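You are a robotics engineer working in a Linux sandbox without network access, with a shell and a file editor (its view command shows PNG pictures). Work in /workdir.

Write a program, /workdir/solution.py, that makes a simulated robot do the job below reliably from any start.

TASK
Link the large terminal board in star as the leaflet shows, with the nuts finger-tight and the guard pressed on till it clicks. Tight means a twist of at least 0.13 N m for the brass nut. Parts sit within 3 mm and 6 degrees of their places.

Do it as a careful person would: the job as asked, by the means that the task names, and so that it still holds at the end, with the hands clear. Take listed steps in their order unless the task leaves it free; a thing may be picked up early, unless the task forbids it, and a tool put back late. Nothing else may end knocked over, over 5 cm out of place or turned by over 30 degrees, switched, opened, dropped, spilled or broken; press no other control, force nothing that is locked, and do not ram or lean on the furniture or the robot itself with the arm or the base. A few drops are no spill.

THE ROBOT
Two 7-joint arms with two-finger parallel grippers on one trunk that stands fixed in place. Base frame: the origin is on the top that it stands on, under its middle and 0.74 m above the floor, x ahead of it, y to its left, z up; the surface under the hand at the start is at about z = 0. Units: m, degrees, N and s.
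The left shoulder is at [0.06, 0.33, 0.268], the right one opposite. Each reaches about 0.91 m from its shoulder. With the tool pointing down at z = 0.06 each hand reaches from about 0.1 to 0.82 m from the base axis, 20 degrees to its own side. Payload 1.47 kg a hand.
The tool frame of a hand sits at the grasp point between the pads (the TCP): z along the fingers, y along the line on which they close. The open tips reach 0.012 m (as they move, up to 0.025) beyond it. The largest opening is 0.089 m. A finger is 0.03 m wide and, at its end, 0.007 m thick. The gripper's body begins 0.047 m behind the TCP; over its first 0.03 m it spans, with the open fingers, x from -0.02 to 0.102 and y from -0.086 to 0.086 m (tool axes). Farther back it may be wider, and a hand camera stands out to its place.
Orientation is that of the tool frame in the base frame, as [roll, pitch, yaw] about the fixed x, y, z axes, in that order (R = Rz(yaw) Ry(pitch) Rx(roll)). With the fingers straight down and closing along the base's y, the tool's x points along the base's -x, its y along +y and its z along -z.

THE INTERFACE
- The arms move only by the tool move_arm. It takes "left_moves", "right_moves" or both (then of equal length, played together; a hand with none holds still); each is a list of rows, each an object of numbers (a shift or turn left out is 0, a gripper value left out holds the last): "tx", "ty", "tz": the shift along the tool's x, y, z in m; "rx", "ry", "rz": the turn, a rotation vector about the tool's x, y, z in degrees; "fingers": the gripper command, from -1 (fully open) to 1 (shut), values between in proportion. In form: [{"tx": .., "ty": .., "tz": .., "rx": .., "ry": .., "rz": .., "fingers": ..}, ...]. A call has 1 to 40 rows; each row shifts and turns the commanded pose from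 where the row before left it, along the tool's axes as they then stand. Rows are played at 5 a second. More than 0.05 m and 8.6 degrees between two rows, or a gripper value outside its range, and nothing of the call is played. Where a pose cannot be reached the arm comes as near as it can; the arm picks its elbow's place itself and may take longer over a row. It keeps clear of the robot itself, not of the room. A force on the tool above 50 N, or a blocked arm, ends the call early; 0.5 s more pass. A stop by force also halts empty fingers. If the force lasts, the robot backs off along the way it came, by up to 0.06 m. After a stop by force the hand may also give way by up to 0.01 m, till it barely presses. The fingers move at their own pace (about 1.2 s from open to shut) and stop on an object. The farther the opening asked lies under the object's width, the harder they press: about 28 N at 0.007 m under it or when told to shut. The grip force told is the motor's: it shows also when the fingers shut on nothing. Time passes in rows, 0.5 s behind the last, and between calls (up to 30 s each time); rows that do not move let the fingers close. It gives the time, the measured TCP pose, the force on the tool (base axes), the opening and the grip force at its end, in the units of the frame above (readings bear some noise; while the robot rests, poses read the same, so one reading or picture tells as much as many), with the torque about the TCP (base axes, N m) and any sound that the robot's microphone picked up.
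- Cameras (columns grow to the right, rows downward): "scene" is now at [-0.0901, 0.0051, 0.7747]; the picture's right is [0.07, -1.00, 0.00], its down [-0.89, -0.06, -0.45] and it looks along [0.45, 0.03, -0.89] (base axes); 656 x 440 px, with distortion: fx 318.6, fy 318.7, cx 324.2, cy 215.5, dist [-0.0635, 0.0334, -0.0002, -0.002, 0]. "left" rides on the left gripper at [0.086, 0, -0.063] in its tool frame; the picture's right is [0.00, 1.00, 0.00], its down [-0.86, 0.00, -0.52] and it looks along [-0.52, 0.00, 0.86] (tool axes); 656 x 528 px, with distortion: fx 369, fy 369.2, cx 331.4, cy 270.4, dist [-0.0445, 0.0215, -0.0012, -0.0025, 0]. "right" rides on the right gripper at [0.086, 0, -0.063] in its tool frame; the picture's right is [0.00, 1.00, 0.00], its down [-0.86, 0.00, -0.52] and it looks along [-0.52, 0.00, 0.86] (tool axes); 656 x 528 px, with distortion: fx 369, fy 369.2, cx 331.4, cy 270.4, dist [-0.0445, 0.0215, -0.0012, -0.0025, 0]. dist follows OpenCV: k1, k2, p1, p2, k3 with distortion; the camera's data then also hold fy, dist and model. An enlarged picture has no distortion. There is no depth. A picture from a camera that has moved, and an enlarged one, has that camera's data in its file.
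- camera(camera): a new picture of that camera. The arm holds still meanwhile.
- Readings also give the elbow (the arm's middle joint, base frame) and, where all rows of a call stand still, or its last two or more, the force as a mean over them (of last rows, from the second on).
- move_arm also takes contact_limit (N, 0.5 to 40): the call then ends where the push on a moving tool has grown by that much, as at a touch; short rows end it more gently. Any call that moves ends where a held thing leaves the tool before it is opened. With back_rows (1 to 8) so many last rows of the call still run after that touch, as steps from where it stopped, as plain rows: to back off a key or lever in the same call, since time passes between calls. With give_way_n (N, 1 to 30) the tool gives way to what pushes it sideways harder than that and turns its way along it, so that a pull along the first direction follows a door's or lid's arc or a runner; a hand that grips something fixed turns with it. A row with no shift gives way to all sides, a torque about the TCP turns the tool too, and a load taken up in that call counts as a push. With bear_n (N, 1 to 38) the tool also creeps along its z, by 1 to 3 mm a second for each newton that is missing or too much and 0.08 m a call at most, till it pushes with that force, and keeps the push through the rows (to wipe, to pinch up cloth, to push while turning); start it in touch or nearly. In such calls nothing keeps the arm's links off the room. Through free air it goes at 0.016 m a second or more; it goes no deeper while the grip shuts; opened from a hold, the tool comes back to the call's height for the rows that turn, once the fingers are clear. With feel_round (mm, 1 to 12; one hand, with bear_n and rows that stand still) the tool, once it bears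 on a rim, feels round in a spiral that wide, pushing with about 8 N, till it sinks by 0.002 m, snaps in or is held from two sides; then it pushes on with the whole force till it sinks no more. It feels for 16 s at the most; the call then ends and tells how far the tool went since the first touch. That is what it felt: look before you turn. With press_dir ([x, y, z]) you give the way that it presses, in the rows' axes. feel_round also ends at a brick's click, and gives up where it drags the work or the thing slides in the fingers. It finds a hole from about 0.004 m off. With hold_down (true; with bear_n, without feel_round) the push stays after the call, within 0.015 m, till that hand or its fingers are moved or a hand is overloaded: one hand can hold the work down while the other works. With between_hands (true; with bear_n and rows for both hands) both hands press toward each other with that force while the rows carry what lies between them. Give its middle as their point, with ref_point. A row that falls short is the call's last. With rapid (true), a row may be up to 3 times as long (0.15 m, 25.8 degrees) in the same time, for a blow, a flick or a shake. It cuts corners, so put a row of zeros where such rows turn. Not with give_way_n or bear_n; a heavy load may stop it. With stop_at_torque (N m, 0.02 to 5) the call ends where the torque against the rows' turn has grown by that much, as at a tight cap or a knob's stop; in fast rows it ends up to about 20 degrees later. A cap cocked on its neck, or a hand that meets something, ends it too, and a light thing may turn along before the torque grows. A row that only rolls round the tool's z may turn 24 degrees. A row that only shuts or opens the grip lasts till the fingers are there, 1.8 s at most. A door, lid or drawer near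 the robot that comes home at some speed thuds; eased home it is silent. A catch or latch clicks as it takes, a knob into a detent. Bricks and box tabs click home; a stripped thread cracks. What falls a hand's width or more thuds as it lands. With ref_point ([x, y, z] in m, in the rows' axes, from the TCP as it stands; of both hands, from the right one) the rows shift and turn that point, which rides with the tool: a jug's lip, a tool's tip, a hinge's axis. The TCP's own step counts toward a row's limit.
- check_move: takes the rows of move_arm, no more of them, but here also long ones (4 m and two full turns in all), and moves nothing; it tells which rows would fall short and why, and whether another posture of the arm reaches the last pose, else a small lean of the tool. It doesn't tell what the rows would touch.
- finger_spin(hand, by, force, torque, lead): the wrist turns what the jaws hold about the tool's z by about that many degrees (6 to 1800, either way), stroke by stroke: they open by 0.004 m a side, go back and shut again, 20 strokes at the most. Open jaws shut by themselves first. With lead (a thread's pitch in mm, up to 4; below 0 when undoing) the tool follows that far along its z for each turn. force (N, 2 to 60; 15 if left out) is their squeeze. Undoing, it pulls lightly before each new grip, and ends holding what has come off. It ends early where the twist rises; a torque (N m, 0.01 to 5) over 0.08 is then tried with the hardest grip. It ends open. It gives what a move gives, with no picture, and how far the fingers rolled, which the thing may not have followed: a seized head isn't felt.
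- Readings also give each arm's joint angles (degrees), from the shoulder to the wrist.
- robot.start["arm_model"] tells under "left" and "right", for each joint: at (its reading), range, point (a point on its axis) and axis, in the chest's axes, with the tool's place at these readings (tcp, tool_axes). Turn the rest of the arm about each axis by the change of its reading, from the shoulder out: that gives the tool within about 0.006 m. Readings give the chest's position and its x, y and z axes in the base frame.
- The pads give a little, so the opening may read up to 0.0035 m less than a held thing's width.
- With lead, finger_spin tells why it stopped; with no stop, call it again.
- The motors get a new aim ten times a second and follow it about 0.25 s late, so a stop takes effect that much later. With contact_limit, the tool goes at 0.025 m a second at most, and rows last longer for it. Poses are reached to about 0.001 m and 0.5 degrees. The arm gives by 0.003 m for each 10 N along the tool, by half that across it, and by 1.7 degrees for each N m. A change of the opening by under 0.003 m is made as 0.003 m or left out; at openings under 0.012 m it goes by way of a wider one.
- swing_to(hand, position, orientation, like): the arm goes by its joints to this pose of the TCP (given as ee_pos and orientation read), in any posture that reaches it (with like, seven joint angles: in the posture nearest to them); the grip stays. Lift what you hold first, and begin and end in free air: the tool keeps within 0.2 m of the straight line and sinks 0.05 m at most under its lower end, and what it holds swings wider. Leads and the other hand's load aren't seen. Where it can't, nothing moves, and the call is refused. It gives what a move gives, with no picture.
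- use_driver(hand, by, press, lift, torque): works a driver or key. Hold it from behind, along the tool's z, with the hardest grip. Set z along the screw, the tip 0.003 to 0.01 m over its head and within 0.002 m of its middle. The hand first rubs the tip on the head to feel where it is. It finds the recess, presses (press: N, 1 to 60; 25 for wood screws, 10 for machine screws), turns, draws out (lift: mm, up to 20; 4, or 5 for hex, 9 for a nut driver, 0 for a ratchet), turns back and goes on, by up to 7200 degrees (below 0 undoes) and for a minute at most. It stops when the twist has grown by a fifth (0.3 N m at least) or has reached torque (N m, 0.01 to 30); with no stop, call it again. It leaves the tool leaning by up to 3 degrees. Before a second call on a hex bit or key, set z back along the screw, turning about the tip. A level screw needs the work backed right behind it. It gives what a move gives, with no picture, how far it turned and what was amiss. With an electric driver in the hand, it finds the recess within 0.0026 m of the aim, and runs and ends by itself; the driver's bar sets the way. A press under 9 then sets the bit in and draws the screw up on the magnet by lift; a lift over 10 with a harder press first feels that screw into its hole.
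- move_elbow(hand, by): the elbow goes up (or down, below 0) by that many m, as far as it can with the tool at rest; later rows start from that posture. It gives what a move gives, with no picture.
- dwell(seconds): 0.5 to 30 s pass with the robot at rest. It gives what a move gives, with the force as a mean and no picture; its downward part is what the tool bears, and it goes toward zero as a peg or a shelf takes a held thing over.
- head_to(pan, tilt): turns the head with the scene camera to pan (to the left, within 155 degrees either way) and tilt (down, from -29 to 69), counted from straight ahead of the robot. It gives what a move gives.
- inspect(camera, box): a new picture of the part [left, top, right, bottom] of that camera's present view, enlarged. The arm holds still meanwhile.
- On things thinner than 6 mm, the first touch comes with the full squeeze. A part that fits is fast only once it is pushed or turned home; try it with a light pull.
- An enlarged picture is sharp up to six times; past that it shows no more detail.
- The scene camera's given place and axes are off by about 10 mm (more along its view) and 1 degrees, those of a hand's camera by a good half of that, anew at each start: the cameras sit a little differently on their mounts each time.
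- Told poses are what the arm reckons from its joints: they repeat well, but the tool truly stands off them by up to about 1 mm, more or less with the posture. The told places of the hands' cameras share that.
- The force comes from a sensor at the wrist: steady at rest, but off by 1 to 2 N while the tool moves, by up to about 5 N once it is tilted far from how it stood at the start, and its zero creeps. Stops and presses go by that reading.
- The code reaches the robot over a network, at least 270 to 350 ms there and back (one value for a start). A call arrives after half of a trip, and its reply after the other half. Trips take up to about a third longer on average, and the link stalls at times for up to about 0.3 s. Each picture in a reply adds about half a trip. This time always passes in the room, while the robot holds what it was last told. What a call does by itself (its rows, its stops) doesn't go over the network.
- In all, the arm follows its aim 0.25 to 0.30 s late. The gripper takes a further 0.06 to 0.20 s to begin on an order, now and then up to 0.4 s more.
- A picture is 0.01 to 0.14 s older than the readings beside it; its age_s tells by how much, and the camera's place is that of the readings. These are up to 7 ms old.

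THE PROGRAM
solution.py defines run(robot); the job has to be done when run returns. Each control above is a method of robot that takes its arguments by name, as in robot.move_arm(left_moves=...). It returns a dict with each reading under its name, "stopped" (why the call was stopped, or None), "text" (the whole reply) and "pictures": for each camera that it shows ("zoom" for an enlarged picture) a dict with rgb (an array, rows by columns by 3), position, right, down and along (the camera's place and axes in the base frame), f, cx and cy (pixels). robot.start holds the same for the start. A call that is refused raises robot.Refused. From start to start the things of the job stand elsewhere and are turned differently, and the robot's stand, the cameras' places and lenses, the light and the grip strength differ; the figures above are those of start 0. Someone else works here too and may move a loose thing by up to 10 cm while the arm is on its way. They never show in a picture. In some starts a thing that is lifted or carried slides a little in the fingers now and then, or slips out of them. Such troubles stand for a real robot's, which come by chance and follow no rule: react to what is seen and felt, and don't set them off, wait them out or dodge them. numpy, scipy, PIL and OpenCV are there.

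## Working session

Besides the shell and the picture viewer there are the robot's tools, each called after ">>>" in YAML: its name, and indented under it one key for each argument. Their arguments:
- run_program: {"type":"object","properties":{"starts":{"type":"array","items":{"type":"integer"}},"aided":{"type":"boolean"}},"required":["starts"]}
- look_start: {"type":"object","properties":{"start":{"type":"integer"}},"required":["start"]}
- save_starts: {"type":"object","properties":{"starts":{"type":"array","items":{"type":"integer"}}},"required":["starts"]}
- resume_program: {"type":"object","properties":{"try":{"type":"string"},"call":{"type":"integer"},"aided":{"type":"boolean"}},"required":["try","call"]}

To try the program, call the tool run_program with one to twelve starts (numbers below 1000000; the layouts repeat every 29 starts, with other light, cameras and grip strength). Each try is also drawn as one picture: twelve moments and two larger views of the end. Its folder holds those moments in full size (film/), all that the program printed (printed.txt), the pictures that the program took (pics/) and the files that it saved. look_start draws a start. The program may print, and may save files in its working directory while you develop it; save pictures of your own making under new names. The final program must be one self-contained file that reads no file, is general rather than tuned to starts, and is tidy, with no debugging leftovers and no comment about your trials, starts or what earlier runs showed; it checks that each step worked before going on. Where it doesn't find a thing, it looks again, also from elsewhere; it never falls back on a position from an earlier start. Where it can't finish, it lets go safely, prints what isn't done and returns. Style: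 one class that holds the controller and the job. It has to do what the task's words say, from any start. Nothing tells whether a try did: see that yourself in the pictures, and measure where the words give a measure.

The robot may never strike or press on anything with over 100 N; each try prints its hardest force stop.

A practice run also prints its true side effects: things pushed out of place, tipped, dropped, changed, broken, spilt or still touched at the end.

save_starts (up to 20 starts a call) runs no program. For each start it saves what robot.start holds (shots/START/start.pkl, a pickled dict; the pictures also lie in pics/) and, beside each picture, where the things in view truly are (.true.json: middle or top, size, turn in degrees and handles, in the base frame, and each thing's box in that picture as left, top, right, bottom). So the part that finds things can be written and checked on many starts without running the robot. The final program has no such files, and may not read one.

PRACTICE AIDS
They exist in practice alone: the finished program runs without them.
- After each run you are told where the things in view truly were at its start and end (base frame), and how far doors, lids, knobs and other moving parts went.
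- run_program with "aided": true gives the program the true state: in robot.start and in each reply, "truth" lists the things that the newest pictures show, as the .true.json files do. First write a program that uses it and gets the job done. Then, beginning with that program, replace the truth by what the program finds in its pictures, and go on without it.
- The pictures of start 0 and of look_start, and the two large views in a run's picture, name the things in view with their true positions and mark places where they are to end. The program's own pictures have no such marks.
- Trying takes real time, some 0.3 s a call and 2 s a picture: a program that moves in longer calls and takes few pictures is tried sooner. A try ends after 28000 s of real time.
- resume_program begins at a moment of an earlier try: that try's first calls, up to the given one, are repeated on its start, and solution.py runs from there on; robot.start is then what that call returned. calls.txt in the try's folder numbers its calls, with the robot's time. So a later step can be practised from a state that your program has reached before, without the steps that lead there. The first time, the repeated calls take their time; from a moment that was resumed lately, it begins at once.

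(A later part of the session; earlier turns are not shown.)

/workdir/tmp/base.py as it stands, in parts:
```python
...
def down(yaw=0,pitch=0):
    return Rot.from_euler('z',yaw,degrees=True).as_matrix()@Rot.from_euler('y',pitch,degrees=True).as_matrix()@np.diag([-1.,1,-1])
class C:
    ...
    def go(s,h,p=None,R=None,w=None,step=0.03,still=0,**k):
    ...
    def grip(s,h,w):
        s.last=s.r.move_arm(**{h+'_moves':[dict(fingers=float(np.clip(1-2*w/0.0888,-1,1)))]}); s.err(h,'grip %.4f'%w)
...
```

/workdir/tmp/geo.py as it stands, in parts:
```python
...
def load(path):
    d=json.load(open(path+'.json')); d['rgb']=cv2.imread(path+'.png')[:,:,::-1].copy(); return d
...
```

View /workdir/tmp/a.png

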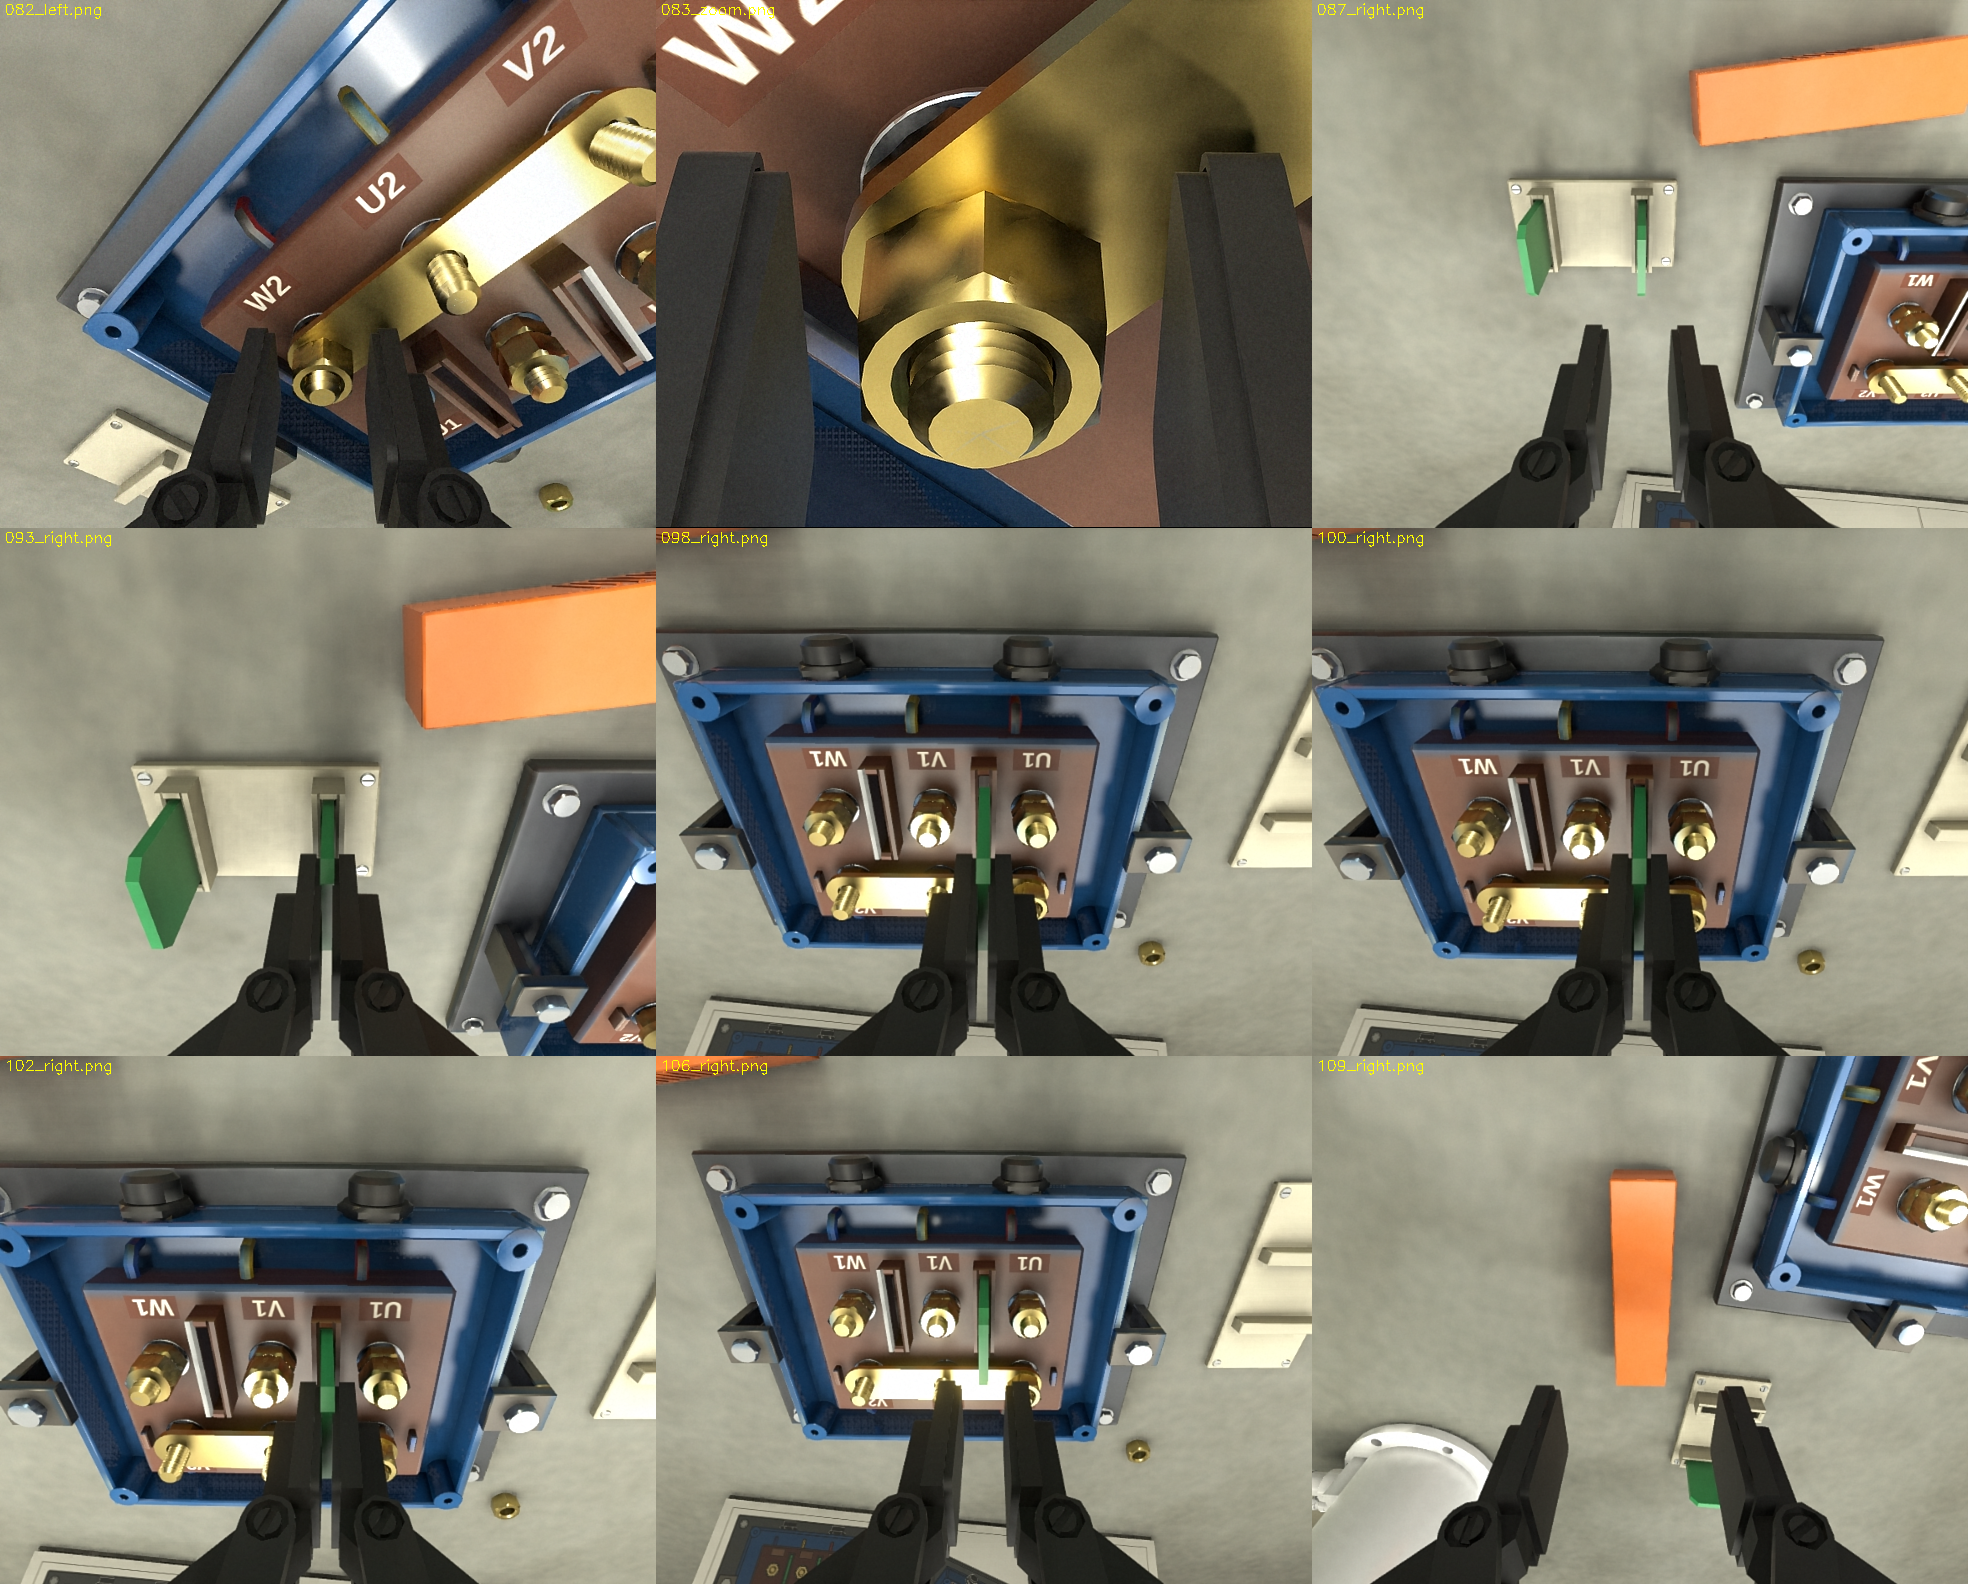

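View /workdir/tmp/b.png

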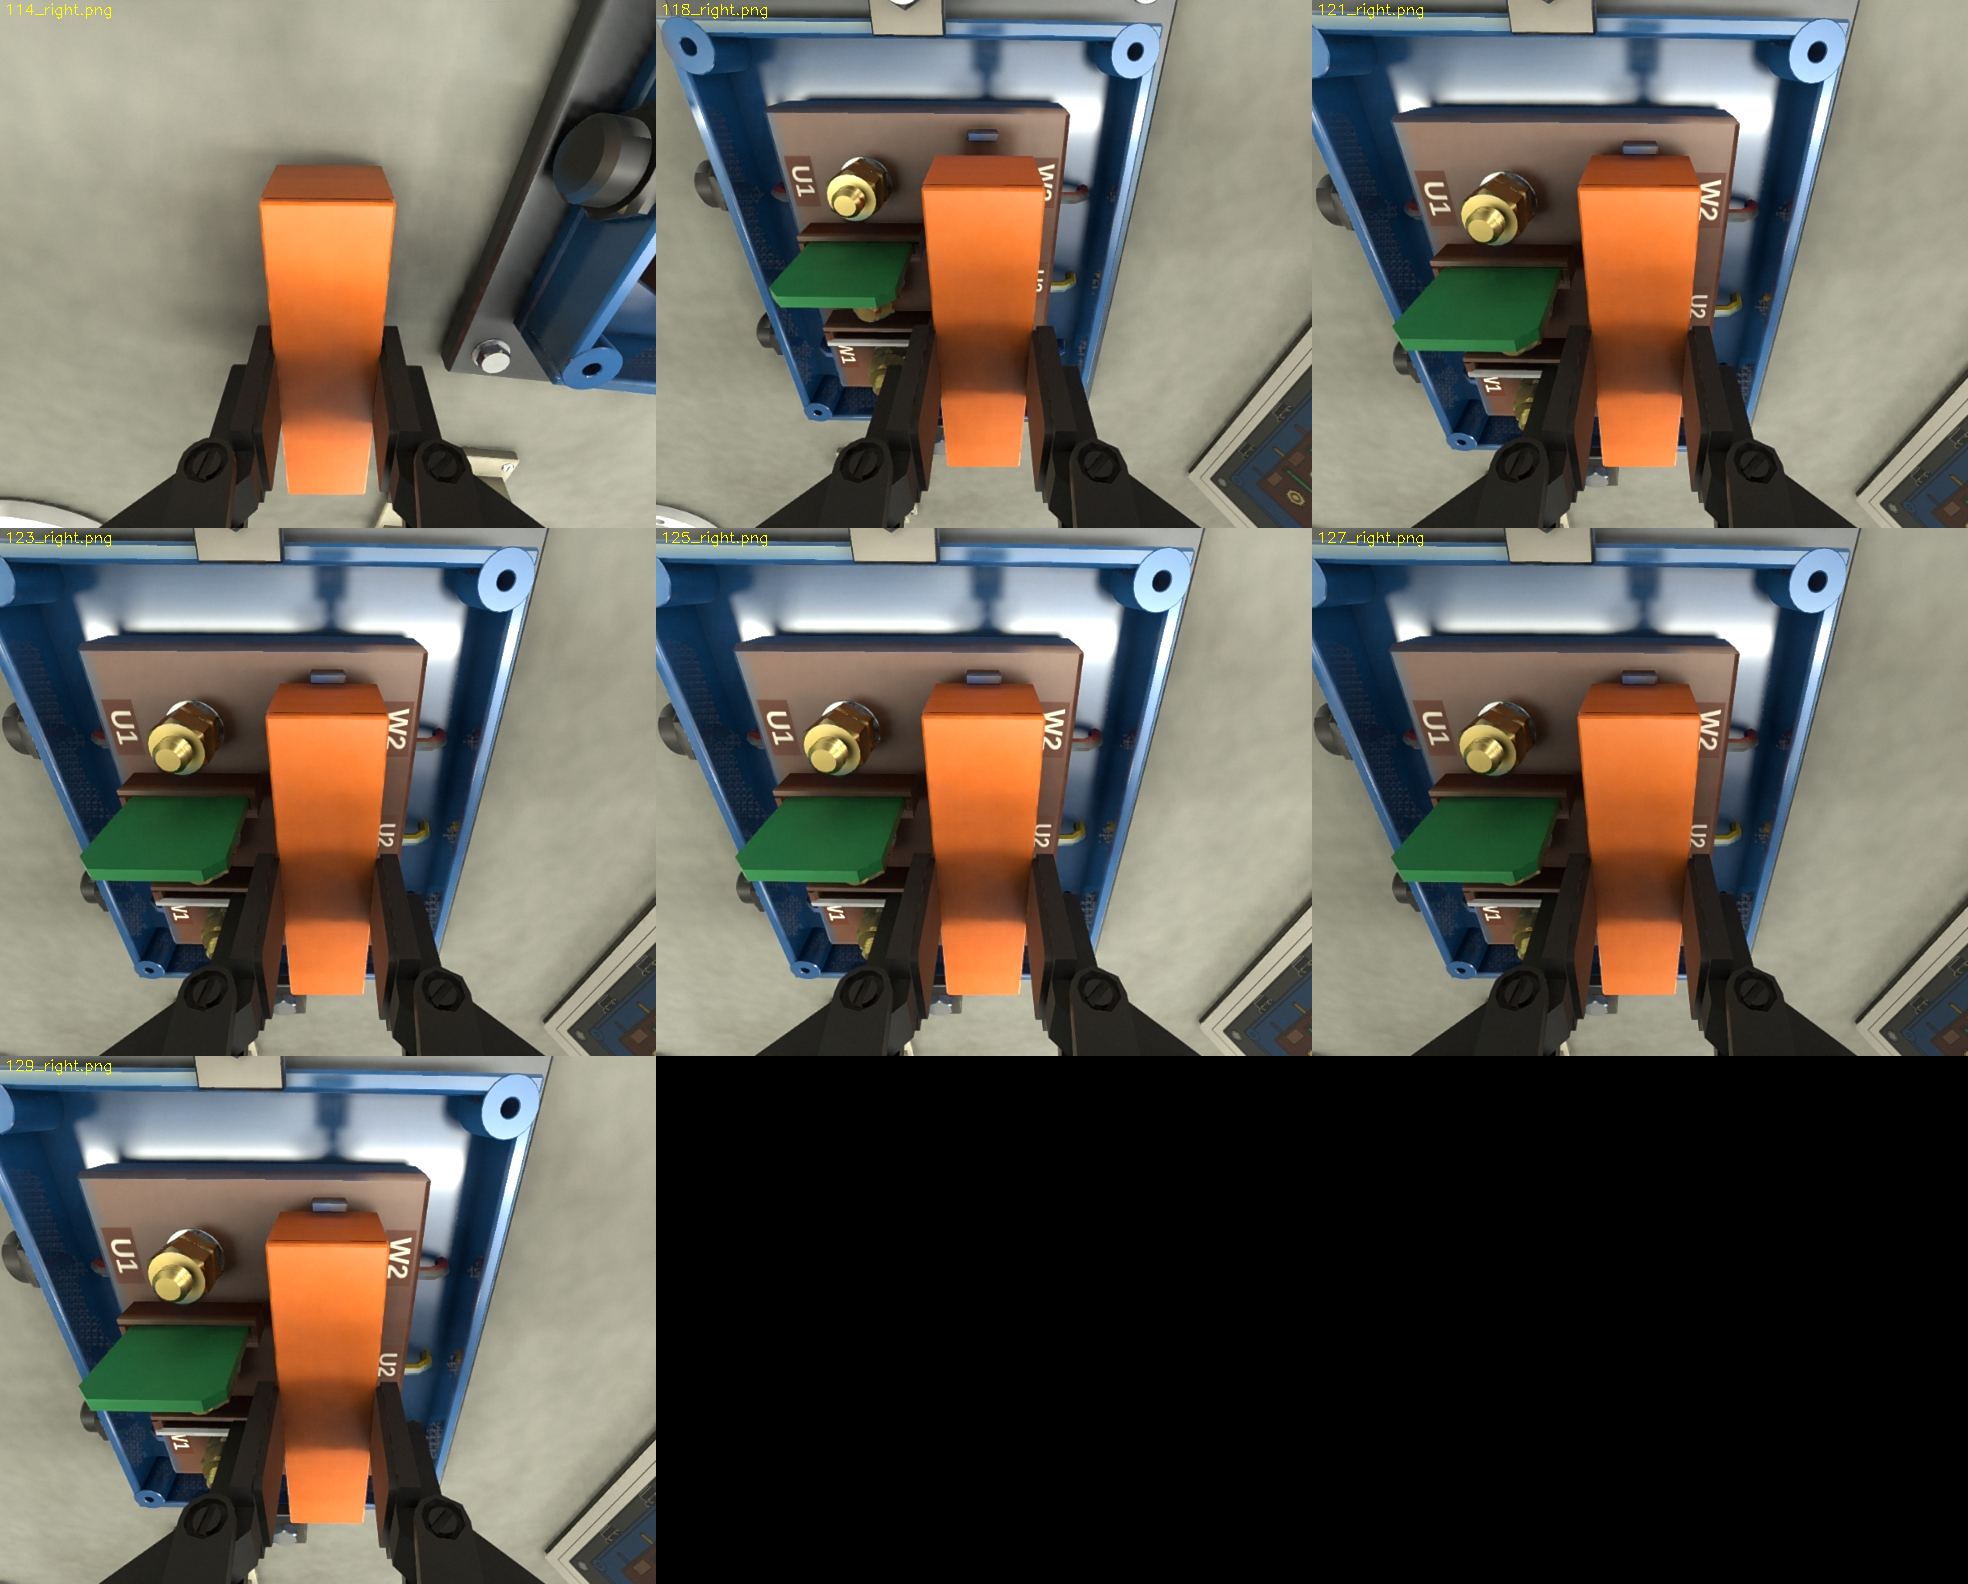

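```bash
cd /workdir; python3 - <<'E' > tmp/lay.py
import json
L=[]
for s in range(29):
    t={}
    for c in ['scene','left','right']:
        for x in json.load(open(f'shots/{s}/pics/000_{c}.true.json'))['things']:
            t[(x['name'],tuple(x['centre']))]=x
    L+=[(s,x['name'],x['centre'][0],x['centre'][1],x['yaw']) for x in t.values() if x['name']!='leaflet']
print('LAY=',L)
E
cat tmp/base.py tmp/lay.py - > solution.py <<'E'
SH={'left':np.array([0.06,0.33]),'right':np.array([0.06,-0.33])}
def run(robot):
    c=C(robot)
    yaw={'left':180,'right':-180}
    home={'left':np.array([0.36,0.40,0.30]),'right':np.array([0.36,-0.40,0.30])}
    for h in SH:
        c.go(h,home[h],down(yaw[h]/2)); c.go(h,home[h],down(yaw[h]),still=2); print(c.last[h+'_joint angles'],c.last[h+'_elbow'])
    robot.head_to(pan=0,tilt=62)
    robot.camera(camera='scene')
    seen=set()
    for s,n,x,y,a in LAY:
        if (n,x,y) in seen: continue
        seen.add((n,x,y))
        d={h:np.hypot(x-SH[h][0],y-SH[h][1]) for h in SH}
        if min(d.values())>0.27 and np.hypot(x,y)>0.2: continue
        z={'star link':0.038,'brass nut':0.027,'phase barrier':0.06,'finger guard':0.035}[n]
        if n=='phase barrier': a=0
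        out=[]
        for h in SH:
            az=np.degrees(np.arctan2(y-SH[h][1],x-SH[h][0]))
            mid=yaw[h]+az
            per=120 if n=='brass nut' else 180
            for k in range(-5,6):
                t=a+per*k
                if abs(t-mid)>170: continue
                R=down(yaw[h]); via=np.r_[SH[h]+max(d[h],0.3)*np.array([np.cos(np.radians(az)),np.sin(np.radians(az))]),0.2]
                if np.hypot(*via[:2])<0.2: via[0]=0.25
                v=R.T@(via-home[h]); w=down(t).T@(np.array([x,y,0.15])-via)
                rows=[dict(tx=v[0],ty=v[1],tz=v[2],fingers=0.3),dict(rz=-(t-yaw[h])),dict(tx=w[0],ty=w[1],tz=w[2]),dict(tz=0.15-z)]
                r=robot.check_move(**{h+'_moves':rows})
                out.append(f'      {h} r={d[h]:.2f} yaw {t:.0f} q7~{t-mid:.0f}: '+r['text'][:330])
        print(s,n,x,y,a); print('\n'.join(out))
    c.go('left',[0.40,0.16,0.16],down(90),w=0.028,still=1)
    c.go('right',[0.40,-0.1,0.3],down(-90))
    c.go('right',[0.40,-0.02,0.16],down(-270,-45),still=2)
    robot.camera(camera='right')
    c.grip('left',0.05)
    robot.camera(camera='right')
    c.go('left',[0.40,0.16,0.16],down(180),w=0.028,still=3)
    robot.camera(camera='right')
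    c.go('right',[0.40,-0.2,0.3],down(-180),still=2)
    c.go('left',[0.40,0.16,0.16],down(270))
    c.go('left',[0.40,0.16,0.16],down(360))
    c.go('left',[0.40,0.16,0.16],down(400),still=2)
    print(c.last['text'])
    c.go('left',[0.40,0.16,0.16],down(300),still=2)
E
sed -i 's/down(-270,-45)/down(-90,0)/' solution.py
python3 - <<'E'
import re
s=open('/workdir/solution.py').read()
s=s.replace("c.go('right',[0.40,-0.02,0.16],down(-90,0),still=2)","c.go('right',[0.40,-0.1,0.3],down(-180));c.go('right',[0.40,-0.1,0.3],down(-270));c.go('right',[0.40,-0.02,0.17],down(-270,-45),still=2)")
open('/workdir/solution.py','w').write(s)
E
```

```text
(no output)
```

>>> run_program:
  starts: [1]
  aided: true

```text
start 1: the program ran to its end; ended at 155 s after 368 calls; force stops 0; side effects: none; picture: runs/009_start1/film.png
truly, at the start (base frame, m): star link middle [0.34, 0.21, 0.018], turned 0.0 degrees; phase barrier middle [0.295, -0.202, 0.03], turned -90.0 degrees; phase barrier middle [0.295, -0.258, 0.03], turned -90.0 degrees; brass nut middle [0.328, 0.378, 0.005], turned -171.0 degrees; brass nut middle [0.154, 0.057, 0.005], turned 142.0 degrees; brass nut middle [0.489, 0.15, 0.005], turned -111.0 degrees; finger guard middle [0.219, -0.117, 0.016], turned -82.0 degrees; leaflet middle [0.686, -0.025, 0.133], turned -100.0 degrees
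truly, at the end (base frame, m): star link middle [0.34, 0.21, 0.018], turned 0.0 degrees; phase barrier middle [0.295, -0.202, 0.03], turned -90.0 degrees; phase barrier middle [0.295, -0.258, 0.03], turned -90.0 degrees; brass nut middle [0.328, 0.378, 0.005], turned -171.0 degrees; brass nut middle [0.154, 0.057, 0.005], turned 142.0 degrees; brass nut middle [0.489, 0.15, 0.005], turned -111.0 degrees; finger guard middle [0.219, -0.117, 0.016], turned -82.0 degrees; leaflet middle [0.686, -0.025, 0.133], turned -100.0 degrees
01] w 0.0888 0.0 q7 -50.5 []
go {} t 126.7 p [ 399.9 -100.6  299.6] err [-0.1 -0.6 -0.4] [ 0.1  0.1 -0.1] F [0.3, 0.0, -0.1] [-0.01, 0.04, 0.01] w 0.0888 0.1 q7 37.4 []
go {} t 130.0 p [ 400.  -100.   299.5] err [ 0.   0.  -0.5] [-0.1  0.1  0.1] F [0.3, 0.1, -0.2] [-0.02, 0.03, 0.0] w 0.0888 0.0 q7 125.1 []
go {} t 132.4 p [399.4 -20.2 170.3] err [-0.6 -0.2  0.3] [-0.3  0.1 -0. ] F [0.5, -0.1, -0.5] [-0.01, 0.08, 0.05] w 0.0888 0.0 q7 66.8 []
grip 0.0500 t 134.4 p [399.8 159.7 160.3] err [-0.2 -0.3  0.3] [-0.2 -0.2 -0.1] F [0.0, -0.1, -0.2] [0.0, -0.01, 0.02] w 0.0496 0.1 q7 -65.2 []
go {} t 138.6 p [400.1 159.9 159.9] err [ 0.1 -0.1 -0.1] [-0.1  0.2 -0.1] F [0.0, 0.0, 0.1] [0.0, -0.01, 0.0] w 0.0276 0.0 q7 22.7 []
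go {} t 142.9 p [ 399.6 -200.   300.1] err [-0.4  0.   0.1] [-0.1  0.2 -0.1] F [0.3, 0.1, -0.3] [-0.02, 0.03, 0.0] w 0.0888 0.1 q7 30.0 []
go {} t 146.2 p [400.2 159.8 160.6] err [ 0.2 -0.2  0.6] [-0.   0.1  0.1] F [0.1, -0.1, -0.1] [0.01, 0.0, 0.01] w 0.0276 0.0 q7 110.7 []
go {} t 149.4 p [400.1 159.5 160.1] err [ 0.1 -0.5  0.1] [ 0.2  0.1 -0.1] F [0.1, -0.1, 0.0] [0.01, 0.0, 0.0] w 0.0276 0.0 q7 175.3 []
go {} t 150.9 p [400.1 159.2 160.6] err [ 0.1 -0.8  0.6] [  0.1  -0.2 -23.7] F [0.0, -0.2, -0.2] [0.01, -0.02, 0.0] w 0.0276 0.1 q7 175.5 ["left hand out of reach, approached as far as the arm can: row 3 (row 3: the arm would meet the robot's body; short by 0.0 m and 4.0 degrees)"]
time: 150.9
left_ee_pos: [0.4001, 0.1592, 0.1606]
left_orientation: [-180.0, 0.2, -163.7]
left_wrist_force: [0.0, -0.2, -0.2]
left_ft_torque: [0.01, -0.02, 0.0]
left_grip_width: 0.0276
left_gripper_force: 0.1
left_joint angles: [-62.4, -67.3, 71.8, 135.8, 61.5, 85.4, 175.5]
left_elbow: [-0.0181, 0.073, 0.3959]
left hand out of reach, approached as far as the arm can: row 3 (row 3: the arm would meet the robot's body; short by 0.0 m and 4.0 degrees)
right_ee_pos: [0.3997, -0.1999, 0.3]
right_orientation: [179.8, 0.2, -0.1]
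right_wrist_force: [0.4, 0.1, -0.3]
right_ft_torque: [-0.02, 0.05, 0.0]
right_grip_width: 0.0888
right_gripper_force: 0.0
right_joint angles: [48.5, -24.4, -22.8, 126.7, -9.5, 76.5, 30.0]
right_elbow: [0.0241, -0.401, 0.5549]
left joints allow a turn about the tool's z of: [360.0, 0.0]
chest position: [-0.0, 0.0, 0.268]
chest axes: [[1.0, 0.0, 0.0], [0.0, 1.0, 0.0], [0.0, 0.0, 1.0]]
head pan, tilt: [0.0, 61.9]
go {} t 154.8 p [400.  159.9 160. ] err [ 0.  -0.1  0. ] [ -0.1  -0.  -23.8] F [0.0, -0.2, 0.1] [0.03, -0.01, 0.0] w 0.0276 0.0 q7 84.3 []
```

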